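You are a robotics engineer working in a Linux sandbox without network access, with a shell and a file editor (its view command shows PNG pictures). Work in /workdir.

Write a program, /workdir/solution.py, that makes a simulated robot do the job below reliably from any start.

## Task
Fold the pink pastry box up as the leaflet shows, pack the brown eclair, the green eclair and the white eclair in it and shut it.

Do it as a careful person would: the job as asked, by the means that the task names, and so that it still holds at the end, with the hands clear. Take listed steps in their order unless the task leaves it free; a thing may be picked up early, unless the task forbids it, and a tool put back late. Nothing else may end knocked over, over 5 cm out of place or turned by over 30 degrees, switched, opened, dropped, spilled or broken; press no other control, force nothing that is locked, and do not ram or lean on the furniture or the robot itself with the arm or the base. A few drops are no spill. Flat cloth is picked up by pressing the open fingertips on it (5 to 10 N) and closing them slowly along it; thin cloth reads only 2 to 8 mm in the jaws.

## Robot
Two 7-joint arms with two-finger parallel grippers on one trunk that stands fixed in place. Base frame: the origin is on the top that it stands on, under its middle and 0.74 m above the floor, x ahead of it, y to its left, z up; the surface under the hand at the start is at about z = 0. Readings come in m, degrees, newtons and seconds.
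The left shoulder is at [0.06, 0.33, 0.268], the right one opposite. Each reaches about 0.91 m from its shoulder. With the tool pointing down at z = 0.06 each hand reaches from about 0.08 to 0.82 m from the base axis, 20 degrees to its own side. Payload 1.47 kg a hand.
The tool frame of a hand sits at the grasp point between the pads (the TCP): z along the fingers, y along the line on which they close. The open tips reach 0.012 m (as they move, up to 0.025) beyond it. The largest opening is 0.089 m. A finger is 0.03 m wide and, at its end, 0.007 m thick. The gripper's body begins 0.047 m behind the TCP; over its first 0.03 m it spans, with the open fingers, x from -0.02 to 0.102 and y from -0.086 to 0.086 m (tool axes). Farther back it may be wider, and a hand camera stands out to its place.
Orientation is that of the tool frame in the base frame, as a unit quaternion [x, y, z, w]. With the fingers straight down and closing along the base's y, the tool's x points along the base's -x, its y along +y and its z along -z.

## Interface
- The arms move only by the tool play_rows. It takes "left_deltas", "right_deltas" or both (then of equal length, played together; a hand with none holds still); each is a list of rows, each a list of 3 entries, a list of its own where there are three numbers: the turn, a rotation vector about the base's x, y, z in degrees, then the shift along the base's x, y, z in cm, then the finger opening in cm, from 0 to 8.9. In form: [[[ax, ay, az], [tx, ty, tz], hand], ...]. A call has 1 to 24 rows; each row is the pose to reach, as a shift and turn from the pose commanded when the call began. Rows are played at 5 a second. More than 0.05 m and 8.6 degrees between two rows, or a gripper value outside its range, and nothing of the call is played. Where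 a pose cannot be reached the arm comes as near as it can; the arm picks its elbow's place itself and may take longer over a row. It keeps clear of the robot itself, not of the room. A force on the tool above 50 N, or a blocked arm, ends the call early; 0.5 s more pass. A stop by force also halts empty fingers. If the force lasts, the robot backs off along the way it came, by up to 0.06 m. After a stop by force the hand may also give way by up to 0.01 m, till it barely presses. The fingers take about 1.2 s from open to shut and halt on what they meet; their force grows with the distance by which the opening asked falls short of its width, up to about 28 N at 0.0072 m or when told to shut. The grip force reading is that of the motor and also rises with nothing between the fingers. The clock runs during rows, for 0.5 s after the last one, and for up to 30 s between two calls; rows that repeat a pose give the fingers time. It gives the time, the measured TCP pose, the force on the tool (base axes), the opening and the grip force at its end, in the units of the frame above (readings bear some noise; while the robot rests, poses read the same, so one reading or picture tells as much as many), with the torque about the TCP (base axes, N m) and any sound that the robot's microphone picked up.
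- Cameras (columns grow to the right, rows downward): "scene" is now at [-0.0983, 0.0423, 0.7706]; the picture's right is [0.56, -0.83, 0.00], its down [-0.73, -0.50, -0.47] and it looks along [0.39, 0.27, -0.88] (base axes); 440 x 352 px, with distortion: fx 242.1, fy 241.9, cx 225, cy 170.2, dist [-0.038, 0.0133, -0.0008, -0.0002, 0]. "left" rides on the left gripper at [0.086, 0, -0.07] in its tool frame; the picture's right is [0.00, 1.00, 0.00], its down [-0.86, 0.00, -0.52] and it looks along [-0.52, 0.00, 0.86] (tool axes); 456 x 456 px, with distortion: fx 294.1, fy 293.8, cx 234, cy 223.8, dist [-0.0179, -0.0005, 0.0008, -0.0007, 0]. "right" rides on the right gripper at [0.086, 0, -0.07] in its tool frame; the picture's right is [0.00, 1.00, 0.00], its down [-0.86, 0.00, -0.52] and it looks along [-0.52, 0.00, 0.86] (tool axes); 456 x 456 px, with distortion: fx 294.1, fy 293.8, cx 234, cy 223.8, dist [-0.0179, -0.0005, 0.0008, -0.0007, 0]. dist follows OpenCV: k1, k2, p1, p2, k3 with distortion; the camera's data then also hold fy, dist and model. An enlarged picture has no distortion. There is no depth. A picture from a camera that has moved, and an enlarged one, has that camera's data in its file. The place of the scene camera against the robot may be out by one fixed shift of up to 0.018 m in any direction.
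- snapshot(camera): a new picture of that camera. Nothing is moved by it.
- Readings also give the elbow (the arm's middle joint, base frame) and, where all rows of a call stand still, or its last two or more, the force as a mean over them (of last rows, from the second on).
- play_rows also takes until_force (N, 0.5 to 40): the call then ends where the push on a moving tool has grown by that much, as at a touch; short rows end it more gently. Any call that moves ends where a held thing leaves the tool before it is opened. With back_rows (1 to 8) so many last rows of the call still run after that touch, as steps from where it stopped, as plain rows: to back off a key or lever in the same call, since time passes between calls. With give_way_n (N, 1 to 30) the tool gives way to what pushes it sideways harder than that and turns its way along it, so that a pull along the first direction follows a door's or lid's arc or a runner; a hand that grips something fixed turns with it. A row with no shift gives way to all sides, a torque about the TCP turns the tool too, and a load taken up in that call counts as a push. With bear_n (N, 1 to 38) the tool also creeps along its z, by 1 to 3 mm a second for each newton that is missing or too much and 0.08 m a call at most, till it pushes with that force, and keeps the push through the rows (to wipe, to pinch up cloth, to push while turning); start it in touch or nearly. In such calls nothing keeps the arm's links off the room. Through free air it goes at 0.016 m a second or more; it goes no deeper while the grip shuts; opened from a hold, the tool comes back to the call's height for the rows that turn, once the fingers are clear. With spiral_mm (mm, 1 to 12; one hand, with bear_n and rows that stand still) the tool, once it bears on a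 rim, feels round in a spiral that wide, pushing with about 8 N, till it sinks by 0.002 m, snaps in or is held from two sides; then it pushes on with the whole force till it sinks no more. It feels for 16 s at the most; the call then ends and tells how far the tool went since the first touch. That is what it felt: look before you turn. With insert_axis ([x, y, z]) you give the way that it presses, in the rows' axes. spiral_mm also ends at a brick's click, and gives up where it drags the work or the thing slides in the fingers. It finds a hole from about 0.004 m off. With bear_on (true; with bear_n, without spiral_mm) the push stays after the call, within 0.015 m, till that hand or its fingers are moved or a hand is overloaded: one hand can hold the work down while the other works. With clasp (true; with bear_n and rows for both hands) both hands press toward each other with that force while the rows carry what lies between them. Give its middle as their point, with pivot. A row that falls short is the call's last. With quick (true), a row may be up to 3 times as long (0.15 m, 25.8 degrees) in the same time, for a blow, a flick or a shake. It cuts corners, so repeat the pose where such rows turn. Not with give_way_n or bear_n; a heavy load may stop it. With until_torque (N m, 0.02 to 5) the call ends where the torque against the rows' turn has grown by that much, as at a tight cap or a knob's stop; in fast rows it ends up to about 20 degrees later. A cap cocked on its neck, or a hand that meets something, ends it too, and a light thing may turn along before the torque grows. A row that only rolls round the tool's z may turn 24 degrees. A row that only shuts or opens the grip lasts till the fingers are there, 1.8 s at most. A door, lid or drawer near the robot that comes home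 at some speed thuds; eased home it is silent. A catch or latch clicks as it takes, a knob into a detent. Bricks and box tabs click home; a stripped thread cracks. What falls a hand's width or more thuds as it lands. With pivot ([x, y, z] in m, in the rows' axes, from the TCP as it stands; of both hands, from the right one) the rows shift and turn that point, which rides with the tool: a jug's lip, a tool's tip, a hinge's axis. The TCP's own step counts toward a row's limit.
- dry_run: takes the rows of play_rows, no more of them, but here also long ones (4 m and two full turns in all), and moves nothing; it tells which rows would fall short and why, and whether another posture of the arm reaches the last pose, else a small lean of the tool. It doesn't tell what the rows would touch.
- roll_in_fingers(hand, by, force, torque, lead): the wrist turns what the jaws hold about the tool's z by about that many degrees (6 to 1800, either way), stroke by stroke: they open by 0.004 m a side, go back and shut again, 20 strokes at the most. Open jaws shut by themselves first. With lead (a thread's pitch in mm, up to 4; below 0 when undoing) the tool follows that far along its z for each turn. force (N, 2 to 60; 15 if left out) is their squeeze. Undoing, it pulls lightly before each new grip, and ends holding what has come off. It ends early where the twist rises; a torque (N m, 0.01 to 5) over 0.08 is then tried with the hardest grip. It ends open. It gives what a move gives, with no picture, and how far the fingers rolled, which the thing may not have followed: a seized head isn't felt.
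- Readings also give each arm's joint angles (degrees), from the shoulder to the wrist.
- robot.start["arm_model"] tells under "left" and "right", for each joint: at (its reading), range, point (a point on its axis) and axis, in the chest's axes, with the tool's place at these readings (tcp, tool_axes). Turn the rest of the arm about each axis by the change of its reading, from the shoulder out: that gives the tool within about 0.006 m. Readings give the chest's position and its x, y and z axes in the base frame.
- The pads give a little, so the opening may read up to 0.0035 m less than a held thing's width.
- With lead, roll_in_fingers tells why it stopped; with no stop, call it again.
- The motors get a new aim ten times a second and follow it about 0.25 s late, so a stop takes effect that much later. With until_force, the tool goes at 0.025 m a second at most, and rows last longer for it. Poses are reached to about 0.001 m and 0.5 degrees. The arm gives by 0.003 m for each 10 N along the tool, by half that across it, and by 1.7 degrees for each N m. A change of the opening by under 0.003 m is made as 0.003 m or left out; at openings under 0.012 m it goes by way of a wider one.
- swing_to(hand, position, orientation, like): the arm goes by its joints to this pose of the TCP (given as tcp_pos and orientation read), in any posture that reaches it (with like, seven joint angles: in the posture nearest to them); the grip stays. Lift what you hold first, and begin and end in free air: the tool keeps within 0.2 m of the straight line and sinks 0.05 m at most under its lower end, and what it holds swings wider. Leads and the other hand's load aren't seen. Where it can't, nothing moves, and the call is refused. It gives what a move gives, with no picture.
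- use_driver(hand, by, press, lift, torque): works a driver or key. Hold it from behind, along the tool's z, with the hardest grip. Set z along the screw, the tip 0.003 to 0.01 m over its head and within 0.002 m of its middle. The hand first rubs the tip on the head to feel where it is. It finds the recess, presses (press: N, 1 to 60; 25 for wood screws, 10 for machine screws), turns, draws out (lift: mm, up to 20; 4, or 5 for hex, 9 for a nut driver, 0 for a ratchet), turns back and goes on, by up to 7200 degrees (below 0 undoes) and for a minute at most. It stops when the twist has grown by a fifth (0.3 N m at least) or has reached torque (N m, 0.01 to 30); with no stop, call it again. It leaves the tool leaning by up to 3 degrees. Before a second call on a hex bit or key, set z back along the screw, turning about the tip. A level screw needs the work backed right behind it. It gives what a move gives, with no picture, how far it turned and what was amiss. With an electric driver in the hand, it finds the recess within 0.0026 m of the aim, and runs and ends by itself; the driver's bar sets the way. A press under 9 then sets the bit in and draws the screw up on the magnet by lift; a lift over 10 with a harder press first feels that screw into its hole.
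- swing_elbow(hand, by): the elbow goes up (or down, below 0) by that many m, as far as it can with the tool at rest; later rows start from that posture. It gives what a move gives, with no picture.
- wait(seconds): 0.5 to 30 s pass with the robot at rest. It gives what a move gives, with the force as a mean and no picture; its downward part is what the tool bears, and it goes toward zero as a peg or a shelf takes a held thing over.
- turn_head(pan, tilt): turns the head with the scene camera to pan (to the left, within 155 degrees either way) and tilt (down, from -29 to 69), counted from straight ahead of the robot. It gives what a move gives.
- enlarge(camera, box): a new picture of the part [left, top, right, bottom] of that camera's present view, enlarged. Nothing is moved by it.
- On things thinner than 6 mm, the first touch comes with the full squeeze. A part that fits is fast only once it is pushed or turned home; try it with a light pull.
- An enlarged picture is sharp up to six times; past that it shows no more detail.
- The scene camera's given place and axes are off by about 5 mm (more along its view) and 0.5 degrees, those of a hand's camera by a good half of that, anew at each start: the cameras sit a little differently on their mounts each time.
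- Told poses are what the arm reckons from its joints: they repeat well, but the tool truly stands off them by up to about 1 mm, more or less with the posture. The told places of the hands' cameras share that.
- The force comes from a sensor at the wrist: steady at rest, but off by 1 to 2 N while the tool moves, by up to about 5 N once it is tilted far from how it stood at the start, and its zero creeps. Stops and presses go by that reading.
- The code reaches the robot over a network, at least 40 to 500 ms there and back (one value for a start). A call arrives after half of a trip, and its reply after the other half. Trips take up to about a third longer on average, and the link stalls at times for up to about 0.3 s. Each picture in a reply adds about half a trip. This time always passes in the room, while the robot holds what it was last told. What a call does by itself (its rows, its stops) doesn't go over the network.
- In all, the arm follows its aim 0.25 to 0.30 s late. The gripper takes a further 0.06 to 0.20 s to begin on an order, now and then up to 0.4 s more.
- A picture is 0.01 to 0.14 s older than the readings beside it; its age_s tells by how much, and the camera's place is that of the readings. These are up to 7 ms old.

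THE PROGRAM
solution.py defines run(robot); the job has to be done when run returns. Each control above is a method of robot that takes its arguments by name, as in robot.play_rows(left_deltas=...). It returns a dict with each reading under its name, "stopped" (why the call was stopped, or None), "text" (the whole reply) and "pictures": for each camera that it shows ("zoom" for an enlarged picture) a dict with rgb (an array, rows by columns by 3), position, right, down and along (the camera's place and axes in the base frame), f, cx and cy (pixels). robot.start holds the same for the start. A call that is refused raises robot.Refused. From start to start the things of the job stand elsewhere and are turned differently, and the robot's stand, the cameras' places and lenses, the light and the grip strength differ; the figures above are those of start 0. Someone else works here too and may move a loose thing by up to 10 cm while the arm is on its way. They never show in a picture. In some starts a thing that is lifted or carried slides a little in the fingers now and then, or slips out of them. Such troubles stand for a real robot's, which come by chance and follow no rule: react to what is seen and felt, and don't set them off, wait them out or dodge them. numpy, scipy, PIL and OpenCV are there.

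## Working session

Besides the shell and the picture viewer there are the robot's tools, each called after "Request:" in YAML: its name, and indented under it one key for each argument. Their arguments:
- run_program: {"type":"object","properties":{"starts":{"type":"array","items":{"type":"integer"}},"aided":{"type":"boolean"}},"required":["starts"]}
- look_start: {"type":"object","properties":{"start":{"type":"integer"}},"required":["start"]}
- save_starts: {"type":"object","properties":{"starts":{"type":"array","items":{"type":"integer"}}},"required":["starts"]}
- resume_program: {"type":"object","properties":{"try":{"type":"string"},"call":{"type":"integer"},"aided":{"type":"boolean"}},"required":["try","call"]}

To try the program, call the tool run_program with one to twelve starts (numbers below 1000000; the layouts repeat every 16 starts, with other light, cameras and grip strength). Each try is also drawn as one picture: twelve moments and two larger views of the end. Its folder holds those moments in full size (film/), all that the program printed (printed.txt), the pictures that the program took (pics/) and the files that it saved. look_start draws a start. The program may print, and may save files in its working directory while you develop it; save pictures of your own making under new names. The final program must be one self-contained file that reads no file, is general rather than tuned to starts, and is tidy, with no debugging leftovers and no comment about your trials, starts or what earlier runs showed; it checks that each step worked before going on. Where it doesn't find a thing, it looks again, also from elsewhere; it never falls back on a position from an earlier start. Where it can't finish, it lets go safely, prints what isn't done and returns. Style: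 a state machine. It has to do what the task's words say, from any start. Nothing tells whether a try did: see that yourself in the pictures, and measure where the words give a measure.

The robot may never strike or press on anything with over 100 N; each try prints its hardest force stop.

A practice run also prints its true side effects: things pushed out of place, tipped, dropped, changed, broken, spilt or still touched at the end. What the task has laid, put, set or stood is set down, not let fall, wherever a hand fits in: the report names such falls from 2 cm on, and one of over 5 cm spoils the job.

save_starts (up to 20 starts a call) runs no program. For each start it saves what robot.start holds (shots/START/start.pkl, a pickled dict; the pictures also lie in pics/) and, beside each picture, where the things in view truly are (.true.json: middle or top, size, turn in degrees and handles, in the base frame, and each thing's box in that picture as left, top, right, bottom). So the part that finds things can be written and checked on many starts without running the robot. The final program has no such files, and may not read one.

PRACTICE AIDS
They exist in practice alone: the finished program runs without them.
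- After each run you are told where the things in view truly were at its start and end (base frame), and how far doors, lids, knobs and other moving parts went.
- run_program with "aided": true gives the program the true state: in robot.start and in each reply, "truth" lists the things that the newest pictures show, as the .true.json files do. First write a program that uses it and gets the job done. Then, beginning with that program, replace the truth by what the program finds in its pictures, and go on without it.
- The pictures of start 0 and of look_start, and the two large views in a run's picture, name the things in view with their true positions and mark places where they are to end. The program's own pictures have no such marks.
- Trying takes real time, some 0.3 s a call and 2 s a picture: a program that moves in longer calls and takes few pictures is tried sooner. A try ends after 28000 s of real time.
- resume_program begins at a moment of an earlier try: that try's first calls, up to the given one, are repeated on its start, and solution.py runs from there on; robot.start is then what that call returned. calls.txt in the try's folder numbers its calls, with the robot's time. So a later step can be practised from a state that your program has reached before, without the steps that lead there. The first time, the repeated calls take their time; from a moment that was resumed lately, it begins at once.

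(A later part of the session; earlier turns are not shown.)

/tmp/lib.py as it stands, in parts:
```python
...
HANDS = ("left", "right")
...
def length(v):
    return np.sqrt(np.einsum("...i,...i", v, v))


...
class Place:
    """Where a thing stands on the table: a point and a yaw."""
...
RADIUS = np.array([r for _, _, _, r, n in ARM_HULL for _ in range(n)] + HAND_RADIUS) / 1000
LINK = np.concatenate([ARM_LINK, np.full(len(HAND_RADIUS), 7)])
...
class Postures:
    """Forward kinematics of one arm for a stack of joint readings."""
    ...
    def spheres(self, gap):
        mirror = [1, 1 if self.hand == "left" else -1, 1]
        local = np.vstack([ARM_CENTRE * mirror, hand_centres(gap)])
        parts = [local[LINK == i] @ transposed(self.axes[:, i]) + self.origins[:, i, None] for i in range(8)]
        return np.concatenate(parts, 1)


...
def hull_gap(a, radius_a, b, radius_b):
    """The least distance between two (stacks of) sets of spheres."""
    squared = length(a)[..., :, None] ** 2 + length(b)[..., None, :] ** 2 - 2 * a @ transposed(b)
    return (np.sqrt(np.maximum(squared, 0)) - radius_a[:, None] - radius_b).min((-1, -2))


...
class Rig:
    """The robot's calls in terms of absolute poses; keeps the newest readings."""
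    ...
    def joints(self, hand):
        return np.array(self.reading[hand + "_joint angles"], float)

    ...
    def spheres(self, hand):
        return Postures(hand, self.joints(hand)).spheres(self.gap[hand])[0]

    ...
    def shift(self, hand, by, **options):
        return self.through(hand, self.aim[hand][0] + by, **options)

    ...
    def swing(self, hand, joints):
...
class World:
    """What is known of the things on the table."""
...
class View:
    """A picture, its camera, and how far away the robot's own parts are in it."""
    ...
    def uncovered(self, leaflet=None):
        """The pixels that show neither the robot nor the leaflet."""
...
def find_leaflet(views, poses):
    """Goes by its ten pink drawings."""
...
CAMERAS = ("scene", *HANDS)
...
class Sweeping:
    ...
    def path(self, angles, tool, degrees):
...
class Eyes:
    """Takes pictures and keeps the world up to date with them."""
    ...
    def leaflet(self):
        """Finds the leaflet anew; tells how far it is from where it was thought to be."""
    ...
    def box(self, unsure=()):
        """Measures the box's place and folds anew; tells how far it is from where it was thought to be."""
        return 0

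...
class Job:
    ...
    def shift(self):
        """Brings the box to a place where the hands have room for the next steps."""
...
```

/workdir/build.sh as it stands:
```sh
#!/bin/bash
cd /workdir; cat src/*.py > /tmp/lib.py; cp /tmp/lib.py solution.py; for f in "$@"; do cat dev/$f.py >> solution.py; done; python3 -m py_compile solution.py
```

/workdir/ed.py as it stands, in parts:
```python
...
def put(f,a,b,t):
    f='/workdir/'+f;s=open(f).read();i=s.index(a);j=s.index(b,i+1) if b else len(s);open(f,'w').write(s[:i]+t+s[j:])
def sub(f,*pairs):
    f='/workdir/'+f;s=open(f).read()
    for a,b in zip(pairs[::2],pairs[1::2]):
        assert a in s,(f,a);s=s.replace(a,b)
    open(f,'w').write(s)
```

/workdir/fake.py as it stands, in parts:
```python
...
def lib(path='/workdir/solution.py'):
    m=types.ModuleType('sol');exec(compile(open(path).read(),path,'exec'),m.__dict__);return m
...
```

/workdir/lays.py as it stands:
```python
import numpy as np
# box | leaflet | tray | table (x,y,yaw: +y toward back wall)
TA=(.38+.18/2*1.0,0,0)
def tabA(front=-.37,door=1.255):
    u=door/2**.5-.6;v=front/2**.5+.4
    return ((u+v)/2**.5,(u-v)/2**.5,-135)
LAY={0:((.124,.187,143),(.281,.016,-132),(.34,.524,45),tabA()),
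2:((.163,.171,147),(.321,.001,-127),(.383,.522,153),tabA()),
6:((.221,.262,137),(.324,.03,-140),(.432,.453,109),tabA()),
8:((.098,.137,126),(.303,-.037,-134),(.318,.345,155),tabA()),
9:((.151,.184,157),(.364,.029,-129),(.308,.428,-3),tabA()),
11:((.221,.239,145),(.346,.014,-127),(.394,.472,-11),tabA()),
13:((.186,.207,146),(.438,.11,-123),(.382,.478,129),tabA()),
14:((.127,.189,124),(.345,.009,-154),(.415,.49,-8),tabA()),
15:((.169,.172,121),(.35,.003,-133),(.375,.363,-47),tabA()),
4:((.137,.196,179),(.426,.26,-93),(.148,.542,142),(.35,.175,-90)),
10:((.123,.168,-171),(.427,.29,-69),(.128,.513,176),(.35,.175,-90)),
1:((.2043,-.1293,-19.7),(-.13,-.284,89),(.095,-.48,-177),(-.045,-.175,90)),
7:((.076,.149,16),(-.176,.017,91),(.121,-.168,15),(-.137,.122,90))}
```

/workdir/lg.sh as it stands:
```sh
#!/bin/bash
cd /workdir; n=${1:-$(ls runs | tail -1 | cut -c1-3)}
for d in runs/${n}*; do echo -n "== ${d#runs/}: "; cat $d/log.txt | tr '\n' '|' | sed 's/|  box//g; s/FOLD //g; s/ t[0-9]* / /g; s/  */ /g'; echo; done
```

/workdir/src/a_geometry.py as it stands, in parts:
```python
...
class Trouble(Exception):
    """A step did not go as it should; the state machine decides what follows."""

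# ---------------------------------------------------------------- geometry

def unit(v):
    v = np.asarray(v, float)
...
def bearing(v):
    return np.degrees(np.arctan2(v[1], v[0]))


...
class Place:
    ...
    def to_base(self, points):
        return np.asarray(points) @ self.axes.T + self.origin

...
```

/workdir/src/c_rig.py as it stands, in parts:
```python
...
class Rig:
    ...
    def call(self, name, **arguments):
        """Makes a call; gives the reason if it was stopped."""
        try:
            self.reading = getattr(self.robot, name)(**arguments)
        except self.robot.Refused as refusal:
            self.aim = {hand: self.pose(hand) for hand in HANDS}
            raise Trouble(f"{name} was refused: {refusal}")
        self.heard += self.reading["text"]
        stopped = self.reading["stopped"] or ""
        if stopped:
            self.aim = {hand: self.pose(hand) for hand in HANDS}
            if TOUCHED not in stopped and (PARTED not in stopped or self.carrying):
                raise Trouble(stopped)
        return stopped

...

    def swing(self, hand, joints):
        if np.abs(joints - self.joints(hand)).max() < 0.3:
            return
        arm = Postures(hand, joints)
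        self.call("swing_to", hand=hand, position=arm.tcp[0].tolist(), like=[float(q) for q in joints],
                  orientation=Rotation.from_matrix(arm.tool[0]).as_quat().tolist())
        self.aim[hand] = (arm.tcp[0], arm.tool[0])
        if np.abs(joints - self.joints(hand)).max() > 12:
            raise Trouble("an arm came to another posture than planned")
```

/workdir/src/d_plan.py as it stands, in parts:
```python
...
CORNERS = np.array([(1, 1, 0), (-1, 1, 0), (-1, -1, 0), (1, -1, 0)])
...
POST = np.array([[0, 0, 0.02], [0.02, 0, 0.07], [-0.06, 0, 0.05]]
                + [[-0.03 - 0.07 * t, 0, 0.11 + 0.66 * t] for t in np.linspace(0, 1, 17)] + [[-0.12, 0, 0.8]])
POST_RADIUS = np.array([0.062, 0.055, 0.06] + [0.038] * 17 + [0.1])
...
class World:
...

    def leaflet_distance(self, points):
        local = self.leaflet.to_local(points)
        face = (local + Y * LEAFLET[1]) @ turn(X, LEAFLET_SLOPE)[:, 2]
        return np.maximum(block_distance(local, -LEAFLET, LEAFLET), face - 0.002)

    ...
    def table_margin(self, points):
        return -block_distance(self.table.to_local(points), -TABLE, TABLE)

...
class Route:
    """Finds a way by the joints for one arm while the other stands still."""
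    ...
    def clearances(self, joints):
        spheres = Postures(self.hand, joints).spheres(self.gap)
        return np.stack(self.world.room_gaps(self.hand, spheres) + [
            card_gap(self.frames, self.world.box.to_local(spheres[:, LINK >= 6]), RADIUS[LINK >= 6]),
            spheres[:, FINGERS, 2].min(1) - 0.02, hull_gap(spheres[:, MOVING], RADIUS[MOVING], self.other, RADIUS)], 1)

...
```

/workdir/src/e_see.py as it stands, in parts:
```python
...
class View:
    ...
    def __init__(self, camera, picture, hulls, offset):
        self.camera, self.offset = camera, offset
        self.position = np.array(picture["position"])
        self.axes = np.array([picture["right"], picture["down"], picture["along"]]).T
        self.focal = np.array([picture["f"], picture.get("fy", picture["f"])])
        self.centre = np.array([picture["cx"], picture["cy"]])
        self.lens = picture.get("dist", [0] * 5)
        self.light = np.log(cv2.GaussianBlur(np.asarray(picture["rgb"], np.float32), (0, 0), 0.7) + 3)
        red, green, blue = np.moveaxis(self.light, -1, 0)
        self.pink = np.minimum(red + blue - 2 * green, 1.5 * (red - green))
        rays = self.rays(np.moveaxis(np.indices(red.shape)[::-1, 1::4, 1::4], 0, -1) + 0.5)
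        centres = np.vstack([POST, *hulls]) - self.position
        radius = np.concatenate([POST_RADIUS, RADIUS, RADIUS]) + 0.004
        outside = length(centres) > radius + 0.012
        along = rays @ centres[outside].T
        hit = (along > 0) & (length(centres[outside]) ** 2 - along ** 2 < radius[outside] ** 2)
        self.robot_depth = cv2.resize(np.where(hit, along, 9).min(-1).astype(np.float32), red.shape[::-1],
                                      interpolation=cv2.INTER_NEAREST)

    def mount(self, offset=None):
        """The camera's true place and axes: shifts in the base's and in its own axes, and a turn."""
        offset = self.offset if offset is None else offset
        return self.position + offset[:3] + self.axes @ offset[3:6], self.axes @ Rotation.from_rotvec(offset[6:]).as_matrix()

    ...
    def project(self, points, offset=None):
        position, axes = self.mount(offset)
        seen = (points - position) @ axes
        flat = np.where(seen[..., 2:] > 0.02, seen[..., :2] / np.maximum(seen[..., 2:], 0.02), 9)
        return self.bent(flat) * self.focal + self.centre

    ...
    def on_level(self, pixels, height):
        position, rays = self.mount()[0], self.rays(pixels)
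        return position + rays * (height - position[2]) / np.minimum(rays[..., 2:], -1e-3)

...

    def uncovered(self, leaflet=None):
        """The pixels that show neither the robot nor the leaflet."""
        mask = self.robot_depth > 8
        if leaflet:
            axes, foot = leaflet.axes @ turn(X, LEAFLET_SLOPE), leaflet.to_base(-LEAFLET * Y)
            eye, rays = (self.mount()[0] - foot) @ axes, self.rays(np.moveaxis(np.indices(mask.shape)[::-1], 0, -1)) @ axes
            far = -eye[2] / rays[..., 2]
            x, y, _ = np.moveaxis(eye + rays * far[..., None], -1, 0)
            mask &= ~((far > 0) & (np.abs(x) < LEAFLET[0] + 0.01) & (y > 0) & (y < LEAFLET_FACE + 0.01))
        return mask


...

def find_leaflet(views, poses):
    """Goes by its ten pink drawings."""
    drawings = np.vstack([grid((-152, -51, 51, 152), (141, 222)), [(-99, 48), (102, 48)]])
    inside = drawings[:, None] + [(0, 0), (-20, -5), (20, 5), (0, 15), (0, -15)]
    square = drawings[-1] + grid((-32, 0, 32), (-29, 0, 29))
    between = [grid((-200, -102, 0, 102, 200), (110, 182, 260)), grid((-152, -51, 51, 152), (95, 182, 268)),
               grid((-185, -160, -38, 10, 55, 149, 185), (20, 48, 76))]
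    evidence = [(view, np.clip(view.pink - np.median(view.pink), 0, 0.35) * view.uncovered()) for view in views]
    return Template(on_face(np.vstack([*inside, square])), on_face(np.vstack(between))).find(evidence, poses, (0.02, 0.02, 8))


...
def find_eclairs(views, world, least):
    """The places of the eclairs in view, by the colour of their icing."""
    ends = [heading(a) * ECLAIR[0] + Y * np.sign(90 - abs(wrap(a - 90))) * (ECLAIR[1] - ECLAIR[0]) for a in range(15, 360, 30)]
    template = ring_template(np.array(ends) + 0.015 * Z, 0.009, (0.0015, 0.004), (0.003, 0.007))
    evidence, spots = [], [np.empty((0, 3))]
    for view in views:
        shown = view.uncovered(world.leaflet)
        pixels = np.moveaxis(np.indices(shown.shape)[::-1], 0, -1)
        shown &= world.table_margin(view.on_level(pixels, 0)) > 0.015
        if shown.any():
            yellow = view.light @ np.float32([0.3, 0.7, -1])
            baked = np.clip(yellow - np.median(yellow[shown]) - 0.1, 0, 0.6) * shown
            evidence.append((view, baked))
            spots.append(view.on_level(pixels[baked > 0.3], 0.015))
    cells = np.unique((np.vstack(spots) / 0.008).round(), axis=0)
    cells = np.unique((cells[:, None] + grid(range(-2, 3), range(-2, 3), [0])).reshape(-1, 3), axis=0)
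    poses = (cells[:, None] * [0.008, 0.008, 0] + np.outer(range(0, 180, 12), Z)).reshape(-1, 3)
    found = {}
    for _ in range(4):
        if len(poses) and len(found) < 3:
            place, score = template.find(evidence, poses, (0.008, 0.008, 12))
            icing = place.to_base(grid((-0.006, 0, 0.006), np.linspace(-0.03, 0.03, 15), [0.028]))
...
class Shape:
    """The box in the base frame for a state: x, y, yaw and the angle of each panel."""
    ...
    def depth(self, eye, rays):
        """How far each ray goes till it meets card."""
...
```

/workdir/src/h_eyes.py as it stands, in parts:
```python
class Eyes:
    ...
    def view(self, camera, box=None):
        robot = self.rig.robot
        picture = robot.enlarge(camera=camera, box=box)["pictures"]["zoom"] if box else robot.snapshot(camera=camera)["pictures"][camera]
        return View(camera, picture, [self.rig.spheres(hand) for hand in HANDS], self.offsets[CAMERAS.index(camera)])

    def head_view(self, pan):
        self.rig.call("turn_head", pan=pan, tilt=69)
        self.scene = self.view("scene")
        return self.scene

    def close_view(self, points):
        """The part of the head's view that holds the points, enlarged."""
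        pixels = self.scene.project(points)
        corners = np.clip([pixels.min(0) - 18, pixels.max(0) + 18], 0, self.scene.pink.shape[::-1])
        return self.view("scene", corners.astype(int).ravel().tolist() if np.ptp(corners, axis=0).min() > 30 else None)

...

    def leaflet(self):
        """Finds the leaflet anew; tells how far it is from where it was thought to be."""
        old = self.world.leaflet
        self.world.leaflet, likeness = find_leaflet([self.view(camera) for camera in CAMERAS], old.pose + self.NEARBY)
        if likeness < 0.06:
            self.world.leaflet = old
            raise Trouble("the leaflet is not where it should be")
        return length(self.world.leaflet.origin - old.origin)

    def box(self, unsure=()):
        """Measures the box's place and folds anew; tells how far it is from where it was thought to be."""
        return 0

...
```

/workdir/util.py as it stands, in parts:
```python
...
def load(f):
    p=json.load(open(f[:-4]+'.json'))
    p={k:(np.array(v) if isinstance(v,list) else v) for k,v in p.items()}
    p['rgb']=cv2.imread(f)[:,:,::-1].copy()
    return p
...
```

```bash
cd /workdir && ./lg.sh 058; cat /tmp/p2.py; cat /tmp/f1.py; cat /tmp/r.py | head -30; cat ed.py; ls runs/058_start0
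```

```text
== 058_start0: SURVEY #0 | survey (122 190 143.3) (281 19 -132.0) (303 96 -134.2)|FIND_TRAY #16 | ecl g(341 524 45.4) b(293 478 41.2) w(388 570 47.2)|CLEAR #20 | leaflet (249 162 -92.0) [0.281, 0.016, 0.133] -132.0|TROUBLE the leaflet has been moved clear:1876 move_leaflet:1864|RECOVER #27 (124 187 143.1) |CLEAR #30 | leaflet (249 162 -92.0) [0.281, 0.016, 0.133] -132.0|CALIBRATE #33 | calibrate (123 188 143.4) (249 162 -92.0) (303 96 -134.2)|SHIFT #60 |TROUBLE no place on the table serves for the next step shift:1943|RECOVER #60 |SHIFT #63 (4 230 141.2) |SHIFT #82 |TROUBLE no place on the table serves for the next step shift:1943|END real 189 left 14 packed 0|
== 058_start3: SURVEY #0 | survey (86 -158 -26.8) (-210 -169 78.5) (-155 -180 90.0)|FIND_TRAY #17 | ecl g(118 -552 152.6) b(60 -522 149.2) w(174 -582 154.9)|CLEAR #22 |CALIBRATE #22 | calibrate (86 -157 -26.6) (-210 -169 78.5) (-155 -180 90.0)|SHIFT #45 |#62 left side l1.0 r1.1 (97 -204 -26.0) ls=70 lfe=-11 |SHIFT #89 |#107 right side r1.8 l1.0| refused right [ 46. -25. 2. 75. 1. 130. 125.] [ 59. -28. -19. 95. 34. 81. 77.] [ 85. 16. -0. 118. 0. 46. 119.]|TROUBLE swing_to was refused: it found no way there; nothing moved fold:1947 take_places:682 travel:2103 travel:672 swing:409|RECOVER #109 |#114 right side r1.8 l1.0| refused right [ 46. -25. 2. 75. 1. 130. 125.] [ 59. -28. -19. 95. 34. 81. 77.] [ 85. 14. -0. 116. 0. 50. 119.]|TROUBLE swing_to was refused: it found no way there; nothing moved fold:1947 take_places:682 travel:2103 travel:672 swing:409|RECOVER #116 |#119 right side r1.8 l1.0| refused right [ 46. -25. 2. 75. 1. 130. 125.] [ 59. -28. -19. 95. 34. 81. 77.] [ 85. 14. -0. 116. 0. 50. 119.]|TROUBLE swing_to was refused: it found no way there; nothing moved fold:1947 take_places:682 travel:2103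 travel:672 swing:409|END real 263 left 13 packed 0|
== 058_start4: SURVEY #0 | survey (138 194 178.9) (429 257 -92.2) (345 170 -90.0)|FIND_TRAY #18 | ecl g(149 545 141.4)| ecl g(149 545 142.1) b(201 505 139.1) w(96 586 144.8)|CLEAR #25 | leaflet (346 356 -101.8) [0.426, 0.26, 0.133] -93.0|TROUBLE the leaflet has been moved clear:1876 move_leaflet:1864|RECOVER #32 (137 196 178.9) |CLEAR #35 | leaflet (432 258 -89.8) [0.426, 0.26, 0.133] -93.0|TROUBLE the leaflet has been moved clear:1876 move_leaflet:1864|RECOVER #40 |CLEAR #43 | leaflet (344 359 -98.2) [0.426, 0.26, 0.133] -93.0|TROUBLE the leaflet has been moved clear:1876 move_leaflet:1864|END real 102 left 14 packed 0|
import sys;sys.path.insert(0,'/tmp');sys.path.insert(0,'/workdir')
from f1 import *
np.set_printoptions(precision=4,suppress=True,linewidth=150)
def V(p,off): return View(p['camera'],p,[Postures(h,p['joints'][h]).spheres(p['gap'][h])[0] for h in HANDS],off[CAMERAS.index(p['camera'])])
if __name__=='__main__':
  for s in (0,4,1,7):
    off=np.zeros((3,9))
    D=pickle.load(open(f'/workdir/runs/055_start{s}/survey.pkl','rb'));vs=[V(p,off) for p in D['head'][:5]];w=World()
    w.table,a=find_table(vs);w.leaflet,b=find_leaflet(vs,table_poses(w,.02,range(0,360,8)));t=time.time()
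    w.box,c=find_box(vs,w,table_poses(w,.025,range(0,360,8)));P=table_poses(w,.025,w.box.yaw+np.arange(90,270,8))
    print(s,w.box.pose,round(c,2),'flip',find_box(vs,w,P)[1].round(2),round(time.time()-t),[(t['centre'],t['yaw']) for t in D['truth'].values() if t['name']=='pink pastry box'])
    for name,more in (('parked',D['parked']),('all',D['parked']+[p for p in D['hand'] if p])):
        off[:]=0;t=time.time()
        st,cov,ag=fit_box(vs+[V(p,off) for p in more],np.r_[w.box.pose,np.zeros(15)],np.r_[.02,.02,5,np.full(15,.01)],off,np.diag(MOUNT_ERROR**-2),(.02,.012,.008,.005,.003,.003))
        print('  ',name,st[:3],np.sqrt(np.diag(cov))[:3],round(ag,2),round(time.time()-t,1),off[1:,3:].ravel()*1e3//.1/10)
    print('   leaflet',find_leaflet(vs,w.leaflet.pose+grid(*[(-1,0,1)]*3)*[.02,.02,8])[0].pose)
import sys;sys.path.insert(0,'/workdir')
from fake import *
from lays import LAY
import time,cProfile,pstats
L=lib('/tmp/lib.py');globals().update({k:v for k,v in L.__dict__.items() if not k.startswith('__')})
def world(s):
    w=World();w.box,w.leaflet,w.tray,w.table=[Place(*p) for p in LAY[s]]
    w.table_outline=w.table.to_base(np.array([[1,1,0],[1,-1,0],[-1,-1,0],[-1,1,0]])*[.6,.4,0]);return w
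NOW=np.array([15,0,0,110,0,70,0.])
def team(w,box,angles,W,H,worked):
    best=(np.inf,None);n=[]
    for h in HANDS:
        a=choices(w,box,angles,h,NOW,W,worked=worked)
        b=choices(w,box,angles,OTHER[h],NOW,H,150) if a else []
        c=best_team(a,b);n+=[len(a),len(b)]
        if c[0]<best[0]: best=c
    return best,n
if __name__=='__main__':
  ims=[]
  for s in LAY:
    w=world(s);out=[];arms=[]
    for side,k in (('left side',1),('right side',-1)):
        t=time.time();R=Raising(side,141,(-.045,0,.045));P=Pressing([(k*.03,-.04),(k*.03,.05)],90-90*k,34)
        b,n=team(w,w.box,{},R.ways({}),P.ways({}),());out+=[side,round(b[0],1),n,round(time.time()-t,1)]
    print(s,*out)
    im=draw(L,w,[(h,Postures(h,NOW).spheres(0)[0][:1]) for h in HANDS],S=330)[:,:330].copy();cv2.putText(im,str(s),(5,25),0,1,(0,0,255),2);ims.append(im)
  cv2.imwrite('/workdir/view/f1.png',np.vstack([np.hstack(ims[i*4:i*4+4]) for i in range(3)]))
import sys,glob;sys.path.insert(0,'/tmp');sys.path.insert(0,'/workdir')
from f1 import *
np.set_printoptions(precision=3,suppress=True,linewidth=200,legacy='1.25')
def mkworld(s):
    w=World()
    for k,v in s['places'].items(): setattr(w,k,Place(*v))
    w.angles=dict(s['angles']);w.eclairs={k:Place(*v) for k,v in s['eclairs'].items()};return w
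if __name__=='__main__':
  ims=[]
  for f in sys.argv[1:]:
    s,q,gap,goals=pickle.load(open(f,'rb'));w=mkworld(s)
    for h,g in goals.items():
        o=OTHER[h];r=Route(w,h,gap[h],Postures(o,q[o]).spheres(gap[o])[0],q[h],g);t=time.time();print(f[-14:],h,*r.ends.astype(int),*(r.end_gaps*1e3).clip(-99,99).astype(int),bool(r.find()),round(time.time()-t,1))
"""ed.put(file,start,end,text): replace from marker start up to marker end (None = EOF)"""
def put(f,a,b,t):
    f='/workdir/'+f;s=open(f).read();i=s.index(a);j=s.index(b,i+1) if b else len(s);open(f,'w').write(s[:i]+t+s[j:])
def sub(f,*pairs):
    f='/workdir/'+f;s=open(f).read()
    for a,b in zip(pairs[::2],pairs[1::2]):
        assert a in s,(f,a);s=s.replace(a,b)
    open(f,'w').write(s)
calls.txt
film
film.png
log.txt
looks.pkl
pics
printed.txt
solution.py
states.pkl
```

```bash
cd /workdir && cat > lk.py <<'E'
import sys,pickle,time,glob;sys.path.insert(0,'/workdir')
from fake import lib,draw
L=lib('/tmp/lib.py');globals().update({k:v for k,v in L.__dict__.items() if not k.startswith('__')})
np.set_printoptions(precision=3,suppress=True,linewidth=200,legacy='1.25')
def mkworld(s):
    w=World()
    for k,v in s['places'].items(): setattr(w,k,Place(*v))
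    w.angles=dict(s['angles']);w.eclairs={k:Place(*v) for k,v in s['eclairs'].items()};return w
def rgb(p): return cv2.imdecode(p['rgb'],1)
def V(p,off): return View(p['camera'],dict(p,rgb=rgb(p)),[Postures(h,p['joints'][h]).spheres(p['gap'][h])[0] for h in HANDS],off[CAMERAS.index(p['camera'])])
def looks(r): return pickle.load(open(glob.glob(f'/workdir/runs/{r}/looks.pkl')[0],'rb'))
def short(n): return ''.join(w[0] for w in n.split())
def show(ims,name,cols=3,h=300):
    ims=[cv2.resize(i,(int(i.shape[1]*h/max(i.shape[:2])),int(i.shape[0]*h/max(i.shape[:2]))),interpolation=cv2.INTER_AREA) for i in ims]
    o=np.zeros((h*((len(ims)-1)//cols+1),h*cols,3),np.uint8)
    for k,i in enumerate(ims): o[k//cols*h:k//cols*h+i.shape[0],k%cols*h:k%cols*h+i.shape[1]]=i
    cv2.imwrite(f'/workdir/view/{name}.png',o[...,::-1])
E
python3 -c "
from lk import *
ims=[]
for r in('058_start0','058_start4'):
    l=[x for x in looks(r) if x['kind']=='leaflet'][0];ims+=[rgb(p) for p in l['pics']]
show(ims,'a')"
```

```text
(no output)
```

View /workdir/view/a.png

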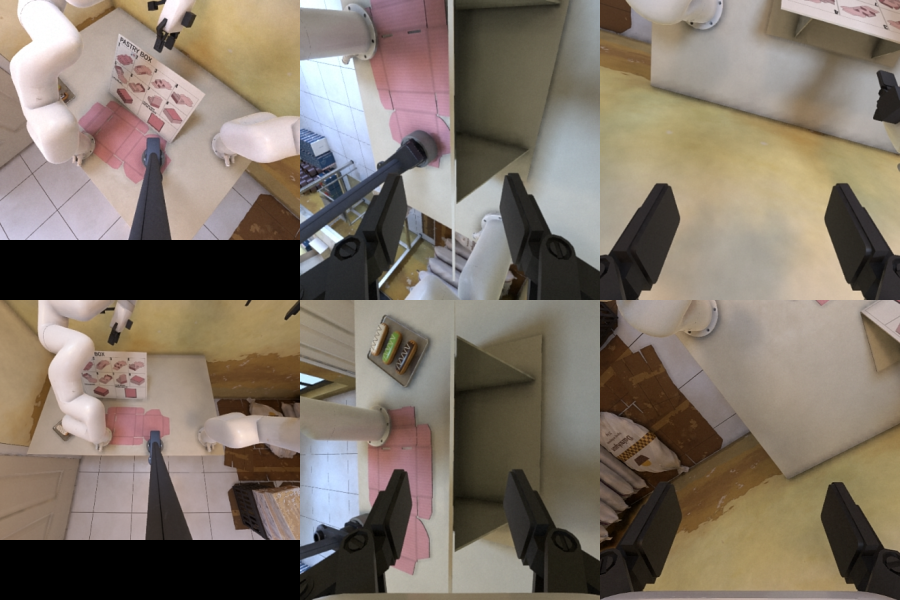

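```bash
cd /workdir && cat > /tmp/a.py <<'E'
from lk import *
for r in('058_start0','058_start4'):
  for l in [x for x in looks(r) if x['kind']=='leaflet'][:1]:
    w=mkworld(l['before']);vs=[V(p,l['before']['offsets']) for p in l['pics']]
    for sel in ([0],[1],[0,2]):
        p,s=find_leaflet([vs[i] for i in sel],w.leaflet.pose+Eyes.NEARBY);print(r,sel,p.pose,round(s,3))
S=pickle.load(open('runs/058_start3/states.pkl','rb'));w=mkworld(S[-1][1])
a=np.array([46,-25,2,75,1,130,125.]);b=np.array([59,-28,-19,95,34,81,77.]);o=Postures('left',[85,15,0,117,0,48,119.])
r=Route(w,'right',0,o.spheres(0)[0],a,b);J=np.linspace(a,b,5);print((r.clearances(J)*1e3).astype(int));print(Postures('right',J).tcp,Postures('right',J).elbow,o.tcp,w.box.pose)
E
PYTHONPATH=. python3 /tmp/a.py; grep -n -i "refus\|swing" runs/058_start3/calls.txt | tail -8 | cut -c1-250; ls runs/058_start3/film
```

```text
70:70 146.7 s swing_to
71:71 148.5 s swing_to
72:72 150.4 s swing_to
91:91 210.2 s swing_to
92:92 211.9 s swing_to
93:93 213.6 s swing_to
94:94 215.5 s swing_to
95:95 217.4 s swing_to
00_0s.png
01_12s.png
02_18s.png
03_29s.png
04_59s.png
05_77s.png
06_88s.png
07_116s.png
08_138s.png
09_165s.png
10_208s.png
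11_244s.pngTraceback (most recent call last):
  File "/tmp/a.py", line 1, in <module>
    from lk import *
  File "/workdir/lk.py", line 2, in <module>
    from fake import lib,draw
  File "/workdir/fake.py", line 2, in <module>
    import sys,pickle,numpy as np,cv2,runpy,types
ModuleNotFoundError: No module named 'cv2'
```

```bash
cd /workdir && echo $PYTHONPATH; cat > py <<'E'
#!/bin/bash
cd /workdir; (echo "from lk import *"; cat) > /tmp/_s.py; PYTHONPATH=$PYTHONPATH:/workdir python3 /tmp/_s.py "$@"
E
chmod +x py; ./py < /tmp/a.py
```

```text
058_start0 [0] [  0.437   0.132 172.75 ] 0.052
058_start0 [1] [  0.243   0.167 268.   ] 0.118
058_start0 [0, 2] [  0.407   0.076 207.   ] 0.088
058_start4 [0] [  0.437   0.256 268.25 ] 0.15
058_start4 [1] [  0.29    0.177 295.5  ] 0.107
058_start4 [0, 2] [  0.437   0.256 268.25 ] 0.144
[[195 141 254 496 189 141 257  85 514 555  33]
 [193 142 243 488 192 141 268 106 513 555  37]
 [191 142 233 464 195 141 262 124 525 563  41]
 [190 142 223 456 199 141 254 141 548 580  45]
 [188 142 214 467 202 141 247 156 578 601  48]]
[[ 0.196 -0.167  0.588]
 [ 0.216 -0.119  0.587]
 [ 0.236 -0.076  0.596]
 [ 0.26  -0.041  0.612]
 [ 0.293 -0.019  0.631]] [[ 0.006 -0.384  0.556]
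 [ 0.01  -0.393  0.555]
 [ 0.015 -0.402  0.553]
 [ 0.02  -0.41   0.552]
 [ 0.026 -0.419  0.55 ]] [[ 0.104 -0.177  0.119]] [  0.132  -0.262 303.998]
```

```bash
cd /workdir && ./py <<'E'
l=[x for x in looks('058_start0') if x['kind']=='leaflet'][0]
w=mkworld(l['before']);v=V(l['pics'][0],l['before']['offsets']);print(l['before']['offsets'][0],np.median(v.pink))
ev=np.clip(v.pink-np.median(v.pink),0,.35)*v.uncovered()
show([np.uint8(np.stack([ev*700]*2+[~v.uncovered()*255],-1))],'a',1,440)
a=np.array([46,-25,2,75,1,130,125.]);b=np.array([59,-28,-19,95,34,81,77.]);o=Postures('left',[85,15,0,117,0,48,119.]).spheres(0)[0]
for q in np.linspace(a,b,5):
    s=Postures('right',q).spheres(0)[0];d=length(s[:,None]-o)-RADIUS[:,None]-RADIUS;i,j=np.unravel_index(d.argmin(),d.shape);print(i,LINK[i],s[i],j,LINK[j],o[j],d.min().round(3))
E
```

```text
[-0.003 -0.004 -0.004 -0.002 -0.003  0.002  0.008 -0.004  0.003] 0.04093063
8 2 [ 0.    -0.272  0.268] 42 7 [ 0.07  -0.2    0.219] 0.033
8 2 [-0.003 -0.276  0.268] 42 7 [ 0.07  -0.2    0.219] 0.037
8 2 [-0.006 -0.279  0.268] 42 7 [ 0.07  -0.2    0.219] 0.042
8 2 [-0.009 -0.283  0.268] 42 7 [ 0.07  -0.2    0.219] 0.046
7 1 [ 0.034 -0.315  0.268] 42 7 [ 0.07  -0.2    0.219] 0.048
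```

View /workdir/view/a.png

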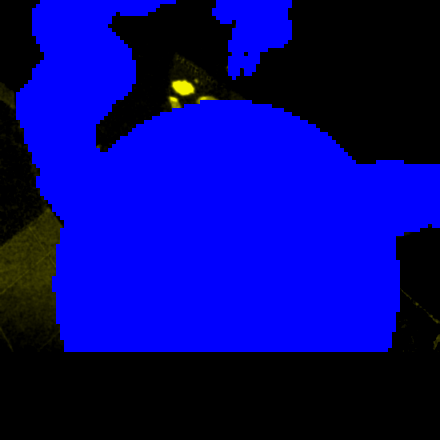

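```bash
cd /workdir && sed -n 86,100p runs/058_start3/calls.txt | tr '\n' '|'; cat > dev/x1.py <<'E'


def run(robot):
    rig=Rig(robot);np.set_printoptions(precision=3,suppress=True,legacy='1.25')
    print(rig.joints('right'),rig.joints('left'))
    def t(h,q):
        try: rig.swing(h,np.array(q,float));return True
        except Trouble as e: return False
    def gap(): return round(float(hull_gap(rig.spheres('left'),RADIUS,rig.spheres('right'),RADIUS))*1e3),round(float(hull_gap(rig.spheres('left'),RADIUS,POST,POST_RADIUS))*1e3)
    a=rig.joints('right');b=np.array([59,-28,-19,95,34,81,77.])
    for s in (.1,.3,.6,.8,1): print(s,t('right',a+(b-a)*s),gap())
    t('right',a)
    for k in range(4):
        rig.shift('left',np.array([.02,.01,0]));r=t('right',b);print(k,r,gap())
        if r: break
E
./build.sh x1
```

```text
86 179.3 s play_rows|87 179.6 s enlarge|88 180.0 s snapshot|89 180.4 s snapshot|90 207.6 s play_rows|91 210.2 s swing_to|92 211.9 s swing_to|93 213.6 s swing_to|94 215.5 s swing_to|95 217.4 s swing_to|96 217.6 s enlarge|97 218.0 s snapshot|98 218.4 s snapshot|99 221.8 s play_rows|100 223.4 s play_rows|
```

Request:
resume_program:
  try: "058_start3"
  call: 95

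```text
start 3: the program ran to its end; ended at 232 s after 14 calls; force stops 0; side effects: none; picture: runs/059_start3/film.png
truly, at the start (base frame, m): pink pastry box middle [0.087, -0.156, 0.002], turned -27.0 degrees; eclair middle [0.06, -0.521, 0.017], turned -31.0 degrees; pink pastry box inside top [0.088, -0.155, 0.003], turned -27.0 degrees; eclair middle [0.119, -0.551, 0.017], turned -28.0 degrees; eclair middle [0.178, -0.581, 0.017], turned -24.0 degrees; pink pastry box right lid wing middle [0.253, -0.03, 0.002], turned to 0.0 degrees (shut 90.0, open 0.0); eclair tray middle [0.119, -0.551, 0.005], turned -28.0 degrees; pink pastry box right back ear middle [0.221, -0.118, 0.002], turned to 0.0 degrees (shut 90.0, open 0.0); pink pastry box lid middle [0.17, 0.008, 0.002], turned to 0.0 degrees (shut 90.0, open 0.0); pink pastry box lid flap middle [0.208, 0.084, 0.002], turned to 0.0 degrees (shut 90.0, open 0.0); pink pastry box right side middle [0.178, -0.202, 0.002], turned to -0.0 degrees (shut 90.0, open 0.0); pink pastry box back wall middle [0.13, -0.072, 0.002], turned to -0.0 degrees (shut 90.0, open 0.0); pink pastry box left lid wing middle [0.09, 0.052, 0.002], turned to 0.0 degrees (shut 90.0, open 0.0)
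truly, at the end (base frame, m): pink pastry box middle [0.097, -0.204, 0.002], turned -26.0 degrees; pink pastry box inside top [0.098, -0.202, 0.003], turned -26.0 degrees; pink pastry box left back ear middle [0.061, -0.082, 0.025], turned to -1.1 degrees (shut 90.0, open 0.0); pink pastry box back wall middle [0.139, -0.119, 0.002], turned to 0.0 degrees (shut 90.0, open 0.0); pink pastry box left side middle [0.02, -0.167, 0.026], turned to 69.6 degrees (shut 90.0, open 0.0); pink pastry box lid middle [0.178, -0.038, 0.002], turned to -0.1 degrees (shut 90.0, open 0.0); pink pastry box left lid wing middle [0.098, 0.004, 0.002], turned to 0.0 degrees (shut 90.0, open 0.0); pink pastry box right back ear middle [0.23, -0.164, 0.002], turned to 0.3 degrees (shut 90.0, open 0.0); pink pastry box right lid wing middle [0.261, -0.076, 0.002], turned to 0.0 degrees (shut 90.0, open 0.0); pink pastry box right side middle [0.189, -0.249, 0.002], turned to 0.2 degrees (shut 90.0, open 0.0); pink pastry box lid flap middle [0.215, 0.038, 0.002], turned to 0.0 degrees (shut 90.0, open 0.0); pink pastry box left front ear middle [-0.026, -0.249, 0.023], turned to -11.2 degrees (shut 90.0, open 0.0); pink pastry box front wall middle [0.056, -0.289, 0.002], turned to 0.1 degrees (shut 90.0, open 0.0); pink pastry box wall top middle [0.043, -0.315, 0.002], turned to -0.0 degrees (shut 90.0, open 0.0); pink pastry box right front ear middle [0.147, -0.334, 0.002], turned to 0.1 degrees (shut 90.0, open 0.0); pink pastry box inner wall middle [0.031, -0.341, 0.002], turned to -0.0 degrees (shut 90.0, open 0.0)
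truly, parts that move: pink pastry box right lid wing turns from 90 (shut) to 0 (open) degrees: 0 at the start, 0 to 0 on the way, 0 at the end; pink pastry box right back ear turns from 90 (shut) to 0 (open) degrees: 0 at the start, 0 to 0.3 on the way, 0.3 at the end; pink pastry box lid turns from 90 (shut) to 0 (open) degrees: 0 at the start, -0.2 to 0 on the way, -0.1 at the end; pink pastry box lid flap turns from 90 (shut) to 0 (open) degrees: 0 at the start, 0 to 0 on the way, 0 at the end; pink pastry box right side turns from 90 (shut) to 0 (open) degrees: -0 at the start, -0 to 0.2 on the way, 0.2 at the end; pink pastry box back wall turns from 90 (shut) to 0 (open) degrees: -0 at the start, -0 to 0.2 on the way, 0 at the end; pink pastry box left lid wing turns from 90 (shut) to 0 (open) degrees: 0 at the start, 0 to 0 on the way, 0 at the end; pink pastry box inner wall turns from 90 (shut) to 0 (open) degrees: 0 at the start, 0 to 0 on the way, -0 at the end
[ 46.3 -25.2   1.8  75.2   0.8 129.9 125.2] [ 98.4  10.8  -5.  125.6   1.4  43.7 156.5]
0.1 True (31, 22)
0.3 True (33, 23)
0.6 True (44, 23)
0.8 True (43, 23)
1 True (45, 23)
0 False (42, 31)
1 False (56, 42)
2 False (72, 43)
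3 False (90, 44)
```

```bash
cd /workdir
python3 - <<'E'
from ed import *
put('src/c_rig.py','    def swing(self',None,'''    def swing(self, hand, joints):
        """Goes to a posture by the joints; a swing that is refused is tried in halves."""
        start, arm = self.joints(hand), Postures(hand, joints)
        if np.abs(joints - start).max() < 0.3:
            return
        try:
            self.call("swing_to", hand=hand, position=arm.tcp[0].tolist(), like=[float(q) for q in joints],
                      orientation=Rotation.from_matrix(arm.tool[0]).as_quat().tolist())
        except Refusal:
            if np.abs(joints - start).max() < 6:
                raise
            self.swing(hand, (start + joints) / 2)
            self.swing(hand, joints)
        self.aim[hand] = (arm.tcp[0], arm.tool[0])
        if np.abs(joints - self.joints(hand)).max() > 12:
            raise Trouble("an arm came to another posture than planned")
''')
sub('src/c_rig.py','raise Trouble(f"{name} was refused','raise Refusal(f"{name} was refused')
sub('src/a_geometry.py','''

# ---------------------------------------------------------------- geometry''','''

class Refusal(Trouble):
    """The robot would not make a call."""


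# ---------------------------------------------------------------- geometry''')
sub('src/e_see.py','''        centres = np.vstack([POST, *hulls]) - self.position
        radius = np.concatenate([POST_RADIUS, RADIUS, RADIUS]) + 0.004
''','''        centres = np.vstack([POST[:-3], *hulls]) - self.position
        radius = np.concatenate([POST_RADIUS[:-3] - 0.008, RADIUS, RADIUS]) + 0.004
''','''        rays = self.rays(np.moveaxis(np.indices(red.shape)[::-1, 1::4, 1::4], 0, -1) + 0.5)
''','''        self.pixels = np.moveaxis(np.indices(red.shape)[::-1], 0, -1)
        rays = self.rays(self.pixels[1::4, 1::4] + 0.5)
''','''    def uncovered(self, leaflet=None):
        """The pixels that show neither the robot nor the leaflet."""
        mask = self.robot_depth > 8
''','''    def uncovered(self, leaflet=None, box=None):
        """The pixels that show neither the robot nor the things given."""
        mask = self.robot_depth > 8
        if box:
            mask &= ~ndimage.binary_dilation(box.depth(self.mount()[0], self.rays(self.pixels)) < 8, iterations=4)
''','self.rays(np.moveaxis(np.indices(mask.shape)[::-1], 0, -1)) @ axes','self.rays(self.pixels) @ axes',
'''        pixels = np.moveaxis(np.indices(shown.shape)[::-1], 0, -1)
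        shown &= world.table_margin(view.on_level(pixels, 0))''','''        shown &= world.table_margin(view.on_level(view.pixels, 0))''','view.on_level(pixels[baked','view.on_level(view.pixels[baked',
'def find_leaflet(views, poses):','def find_leaflet(views, poses, box=None):','0, 0.35) * view.uncovered())','0, 0.35) * view.uncovered(box=box))')
put('src/h_eyes.py','    def leaflet(self)','    def box(self','''    def leaflet(self):
        """Finds the leaflet anew; tells how far it is from where it was thought to be."""
        world, old = self.world, self.world.leaflet
        self.face(old.origin)
        views, box = [self.close_view(old.to_base(CORNERS * 0.28 + 0.1 * Z))], Shape(world.box_state())
        near, far = (find_leaflet(views, old.pose + shifts, box) for shifts in (np.zeros((1, 3)), self.NEARBY))
        if far[1] < 0.06:
            raise Trouble("the leaflet is not where it should be")
        world.leaflet = (far if far[1] > 1.25 * near[1] else near)[0]
        return length(world.leaflet.origin - old.origin)

''')
sub('src/h_eyes.py','''    def close_view(''','''    def face(self, point):
        """Turns the head to a point unless that is well inside its view."""
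        if np.abs(self.scene.project(point) - self.scene.centre).max() > 0.4 * self.scene.focal[0]:
            self.head_view(float(np.clip(bearing(point - POST[-1]), -150, 150)))

    def close_view(''')
sub('src/d_plan.py','''    def leaflet_distance(''','''    def box_state(self):
        return np.append(self.box.pose, list(self.angles.values()))

    def leaflet_distance(''')
E
./build.sh k; ./py <<'E'
ims=[]
for r in('058_start0','058_start4'):
  for l in [x for x in looks(r) if x['kind']=='leaflet'][:2]:
    w=mkworld(l['before']);v=V(l['pics'][0],l['before']['offsets']);w.leaflet=mkworld(looks(r)[0]['after']).leaflet
    for sh in np.zeros((1,3)),Eyes.NEARBY:
        p,s=find_leaflet([v],w.leaflet.pose+sh,Shape(w.box_state()));print(r,p.pose,round(s,3))
  ims.append(np.uint8(rgb(l['pics'][0])*np.where(v.uncovered()[...,None],1,[.5,.5,1])))
l=looks('058_start3')[0]
for p in l['pics'][:4]: ims.append(np.uint8(rgb(p)*np.where(V(p,l['after']['offsets']).uncovered()[...,None],1,[.5,.5,1])))
show(ims,'a')
E
```

```text
058_start0 [  0.287   0.025 226.5  ] 0.097
058_start0 [  0.428   0.177 224.75 ] 0.102
058_start0 [  0.293   0.018 229.25 ] 0.098
058_start0 [  0.428   0.176 224.5  ] 0.104
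058_start4 [  0.434   0.259 265.5  ] 0.212
058_start4 [  0.434   0.259 265.5  ] 0.212
058_start4 [  0.431   0.264 268.5  ] 0.233
058_start4 [  0.431   0.264 268.5  ] 0.233
```

View /workdir/view/a.png

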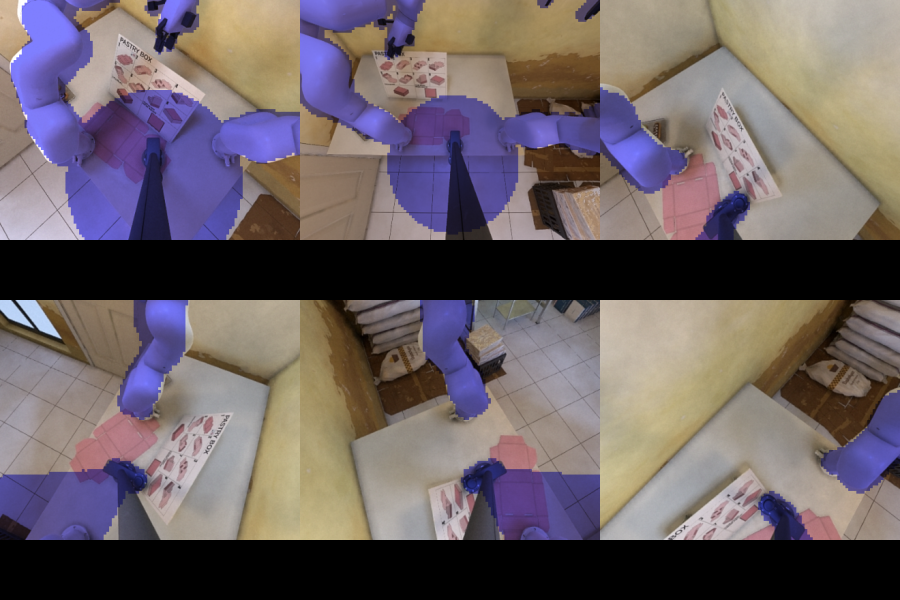

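```bash
cd /workdir && ./py <<'E'
ims=[]
l=looks('058_start3')[0];l0=[x for x in looks('058_start0') if x['kind']=='leaflet'][0]
for p in [l['pics'][1],l['pics'][4],l0['pics'][1]]:
    v=V(p,l['after']['offsets']);im=rgb(p).copy();print(v.position)
    for top,c in((-.1,(255,0,0)),(-.16,(0,255,0))):
        for t in np.linspace(0,1,17):
            q=np.array([-.03+(top+.03)*t,0,.11+.66*t]);cv2.circle(im,tuple(v.project(q).clip(-999,999).astype(int).tolist()),2,c,-1)
    ims.append(im)
show(ims,'a',3,330)
E
```

```text
[-0.133 -0.058  0.762]
[-0.096  0.     0.762]
[0.432 0.001 0.382]
```

View /workdir/view/a.png

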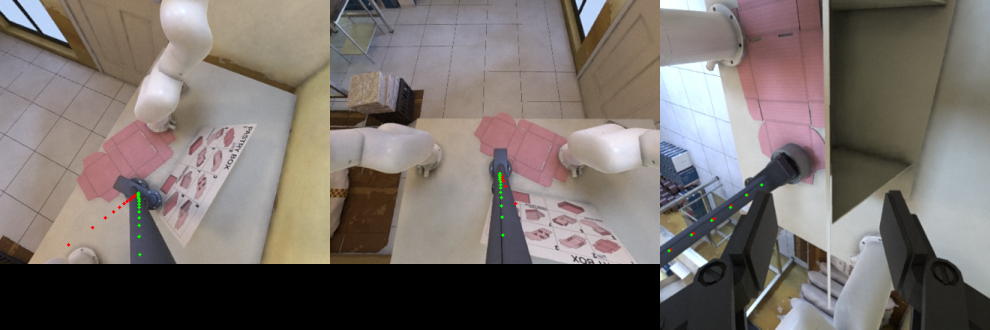

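View /workdir/runs/058_start3/film/08_138s.png

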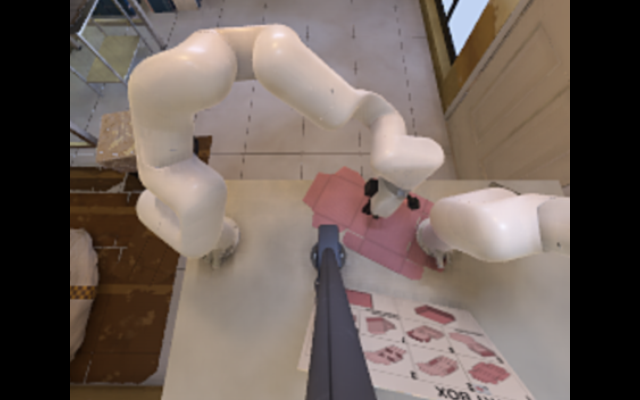

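```bash
cd /workdir && python3 - <<'E'
from ed import *
sub('src/d_plan.py','[-0.03 - 0.07 * t, 0','[-0.03 - 0.125 * t, 0','[[-0.12, 0, 0.8]]','[[-0.15, 0, 0.79]]')
sub('src/e_see.py','POST[:-3]','POST[:-4]','POST_RADIUS[:-3]','POST_RADIUS[:-4]')
E
./build.sh k; ./py <<'E'
for r in('058_start0','058_start4'):
  for l in [x for x in looks(r) if x['kind']=='leaflet'][:1]:
    w=mkworld(l['before']);v=V(l['pics'][0],l['before']['offsets']);w.leaflet=mkworld(looks(r)[0]['after']).leaflet
    for sh in np.zeros((1,3)),Eyes.NEARBY:
        p,s=find_leaflet([v],w.leaflet.pose+sh,Shape(w.box_state()));print(r,p.pose,round(s,3),v.uncovered().mean().round(2))
E
```

```text
058_start0 [  0.282   0.023 229.25 ] 0.228 0.7
058_start0 [  0.282   0.023 229.25 ] 0.228 0.7
058_start4 [  0.434   0.259 265.5  ] 0.211 0.74
058_start4 [  0.434   0.259 265.5  ] 0.211 0.74
```

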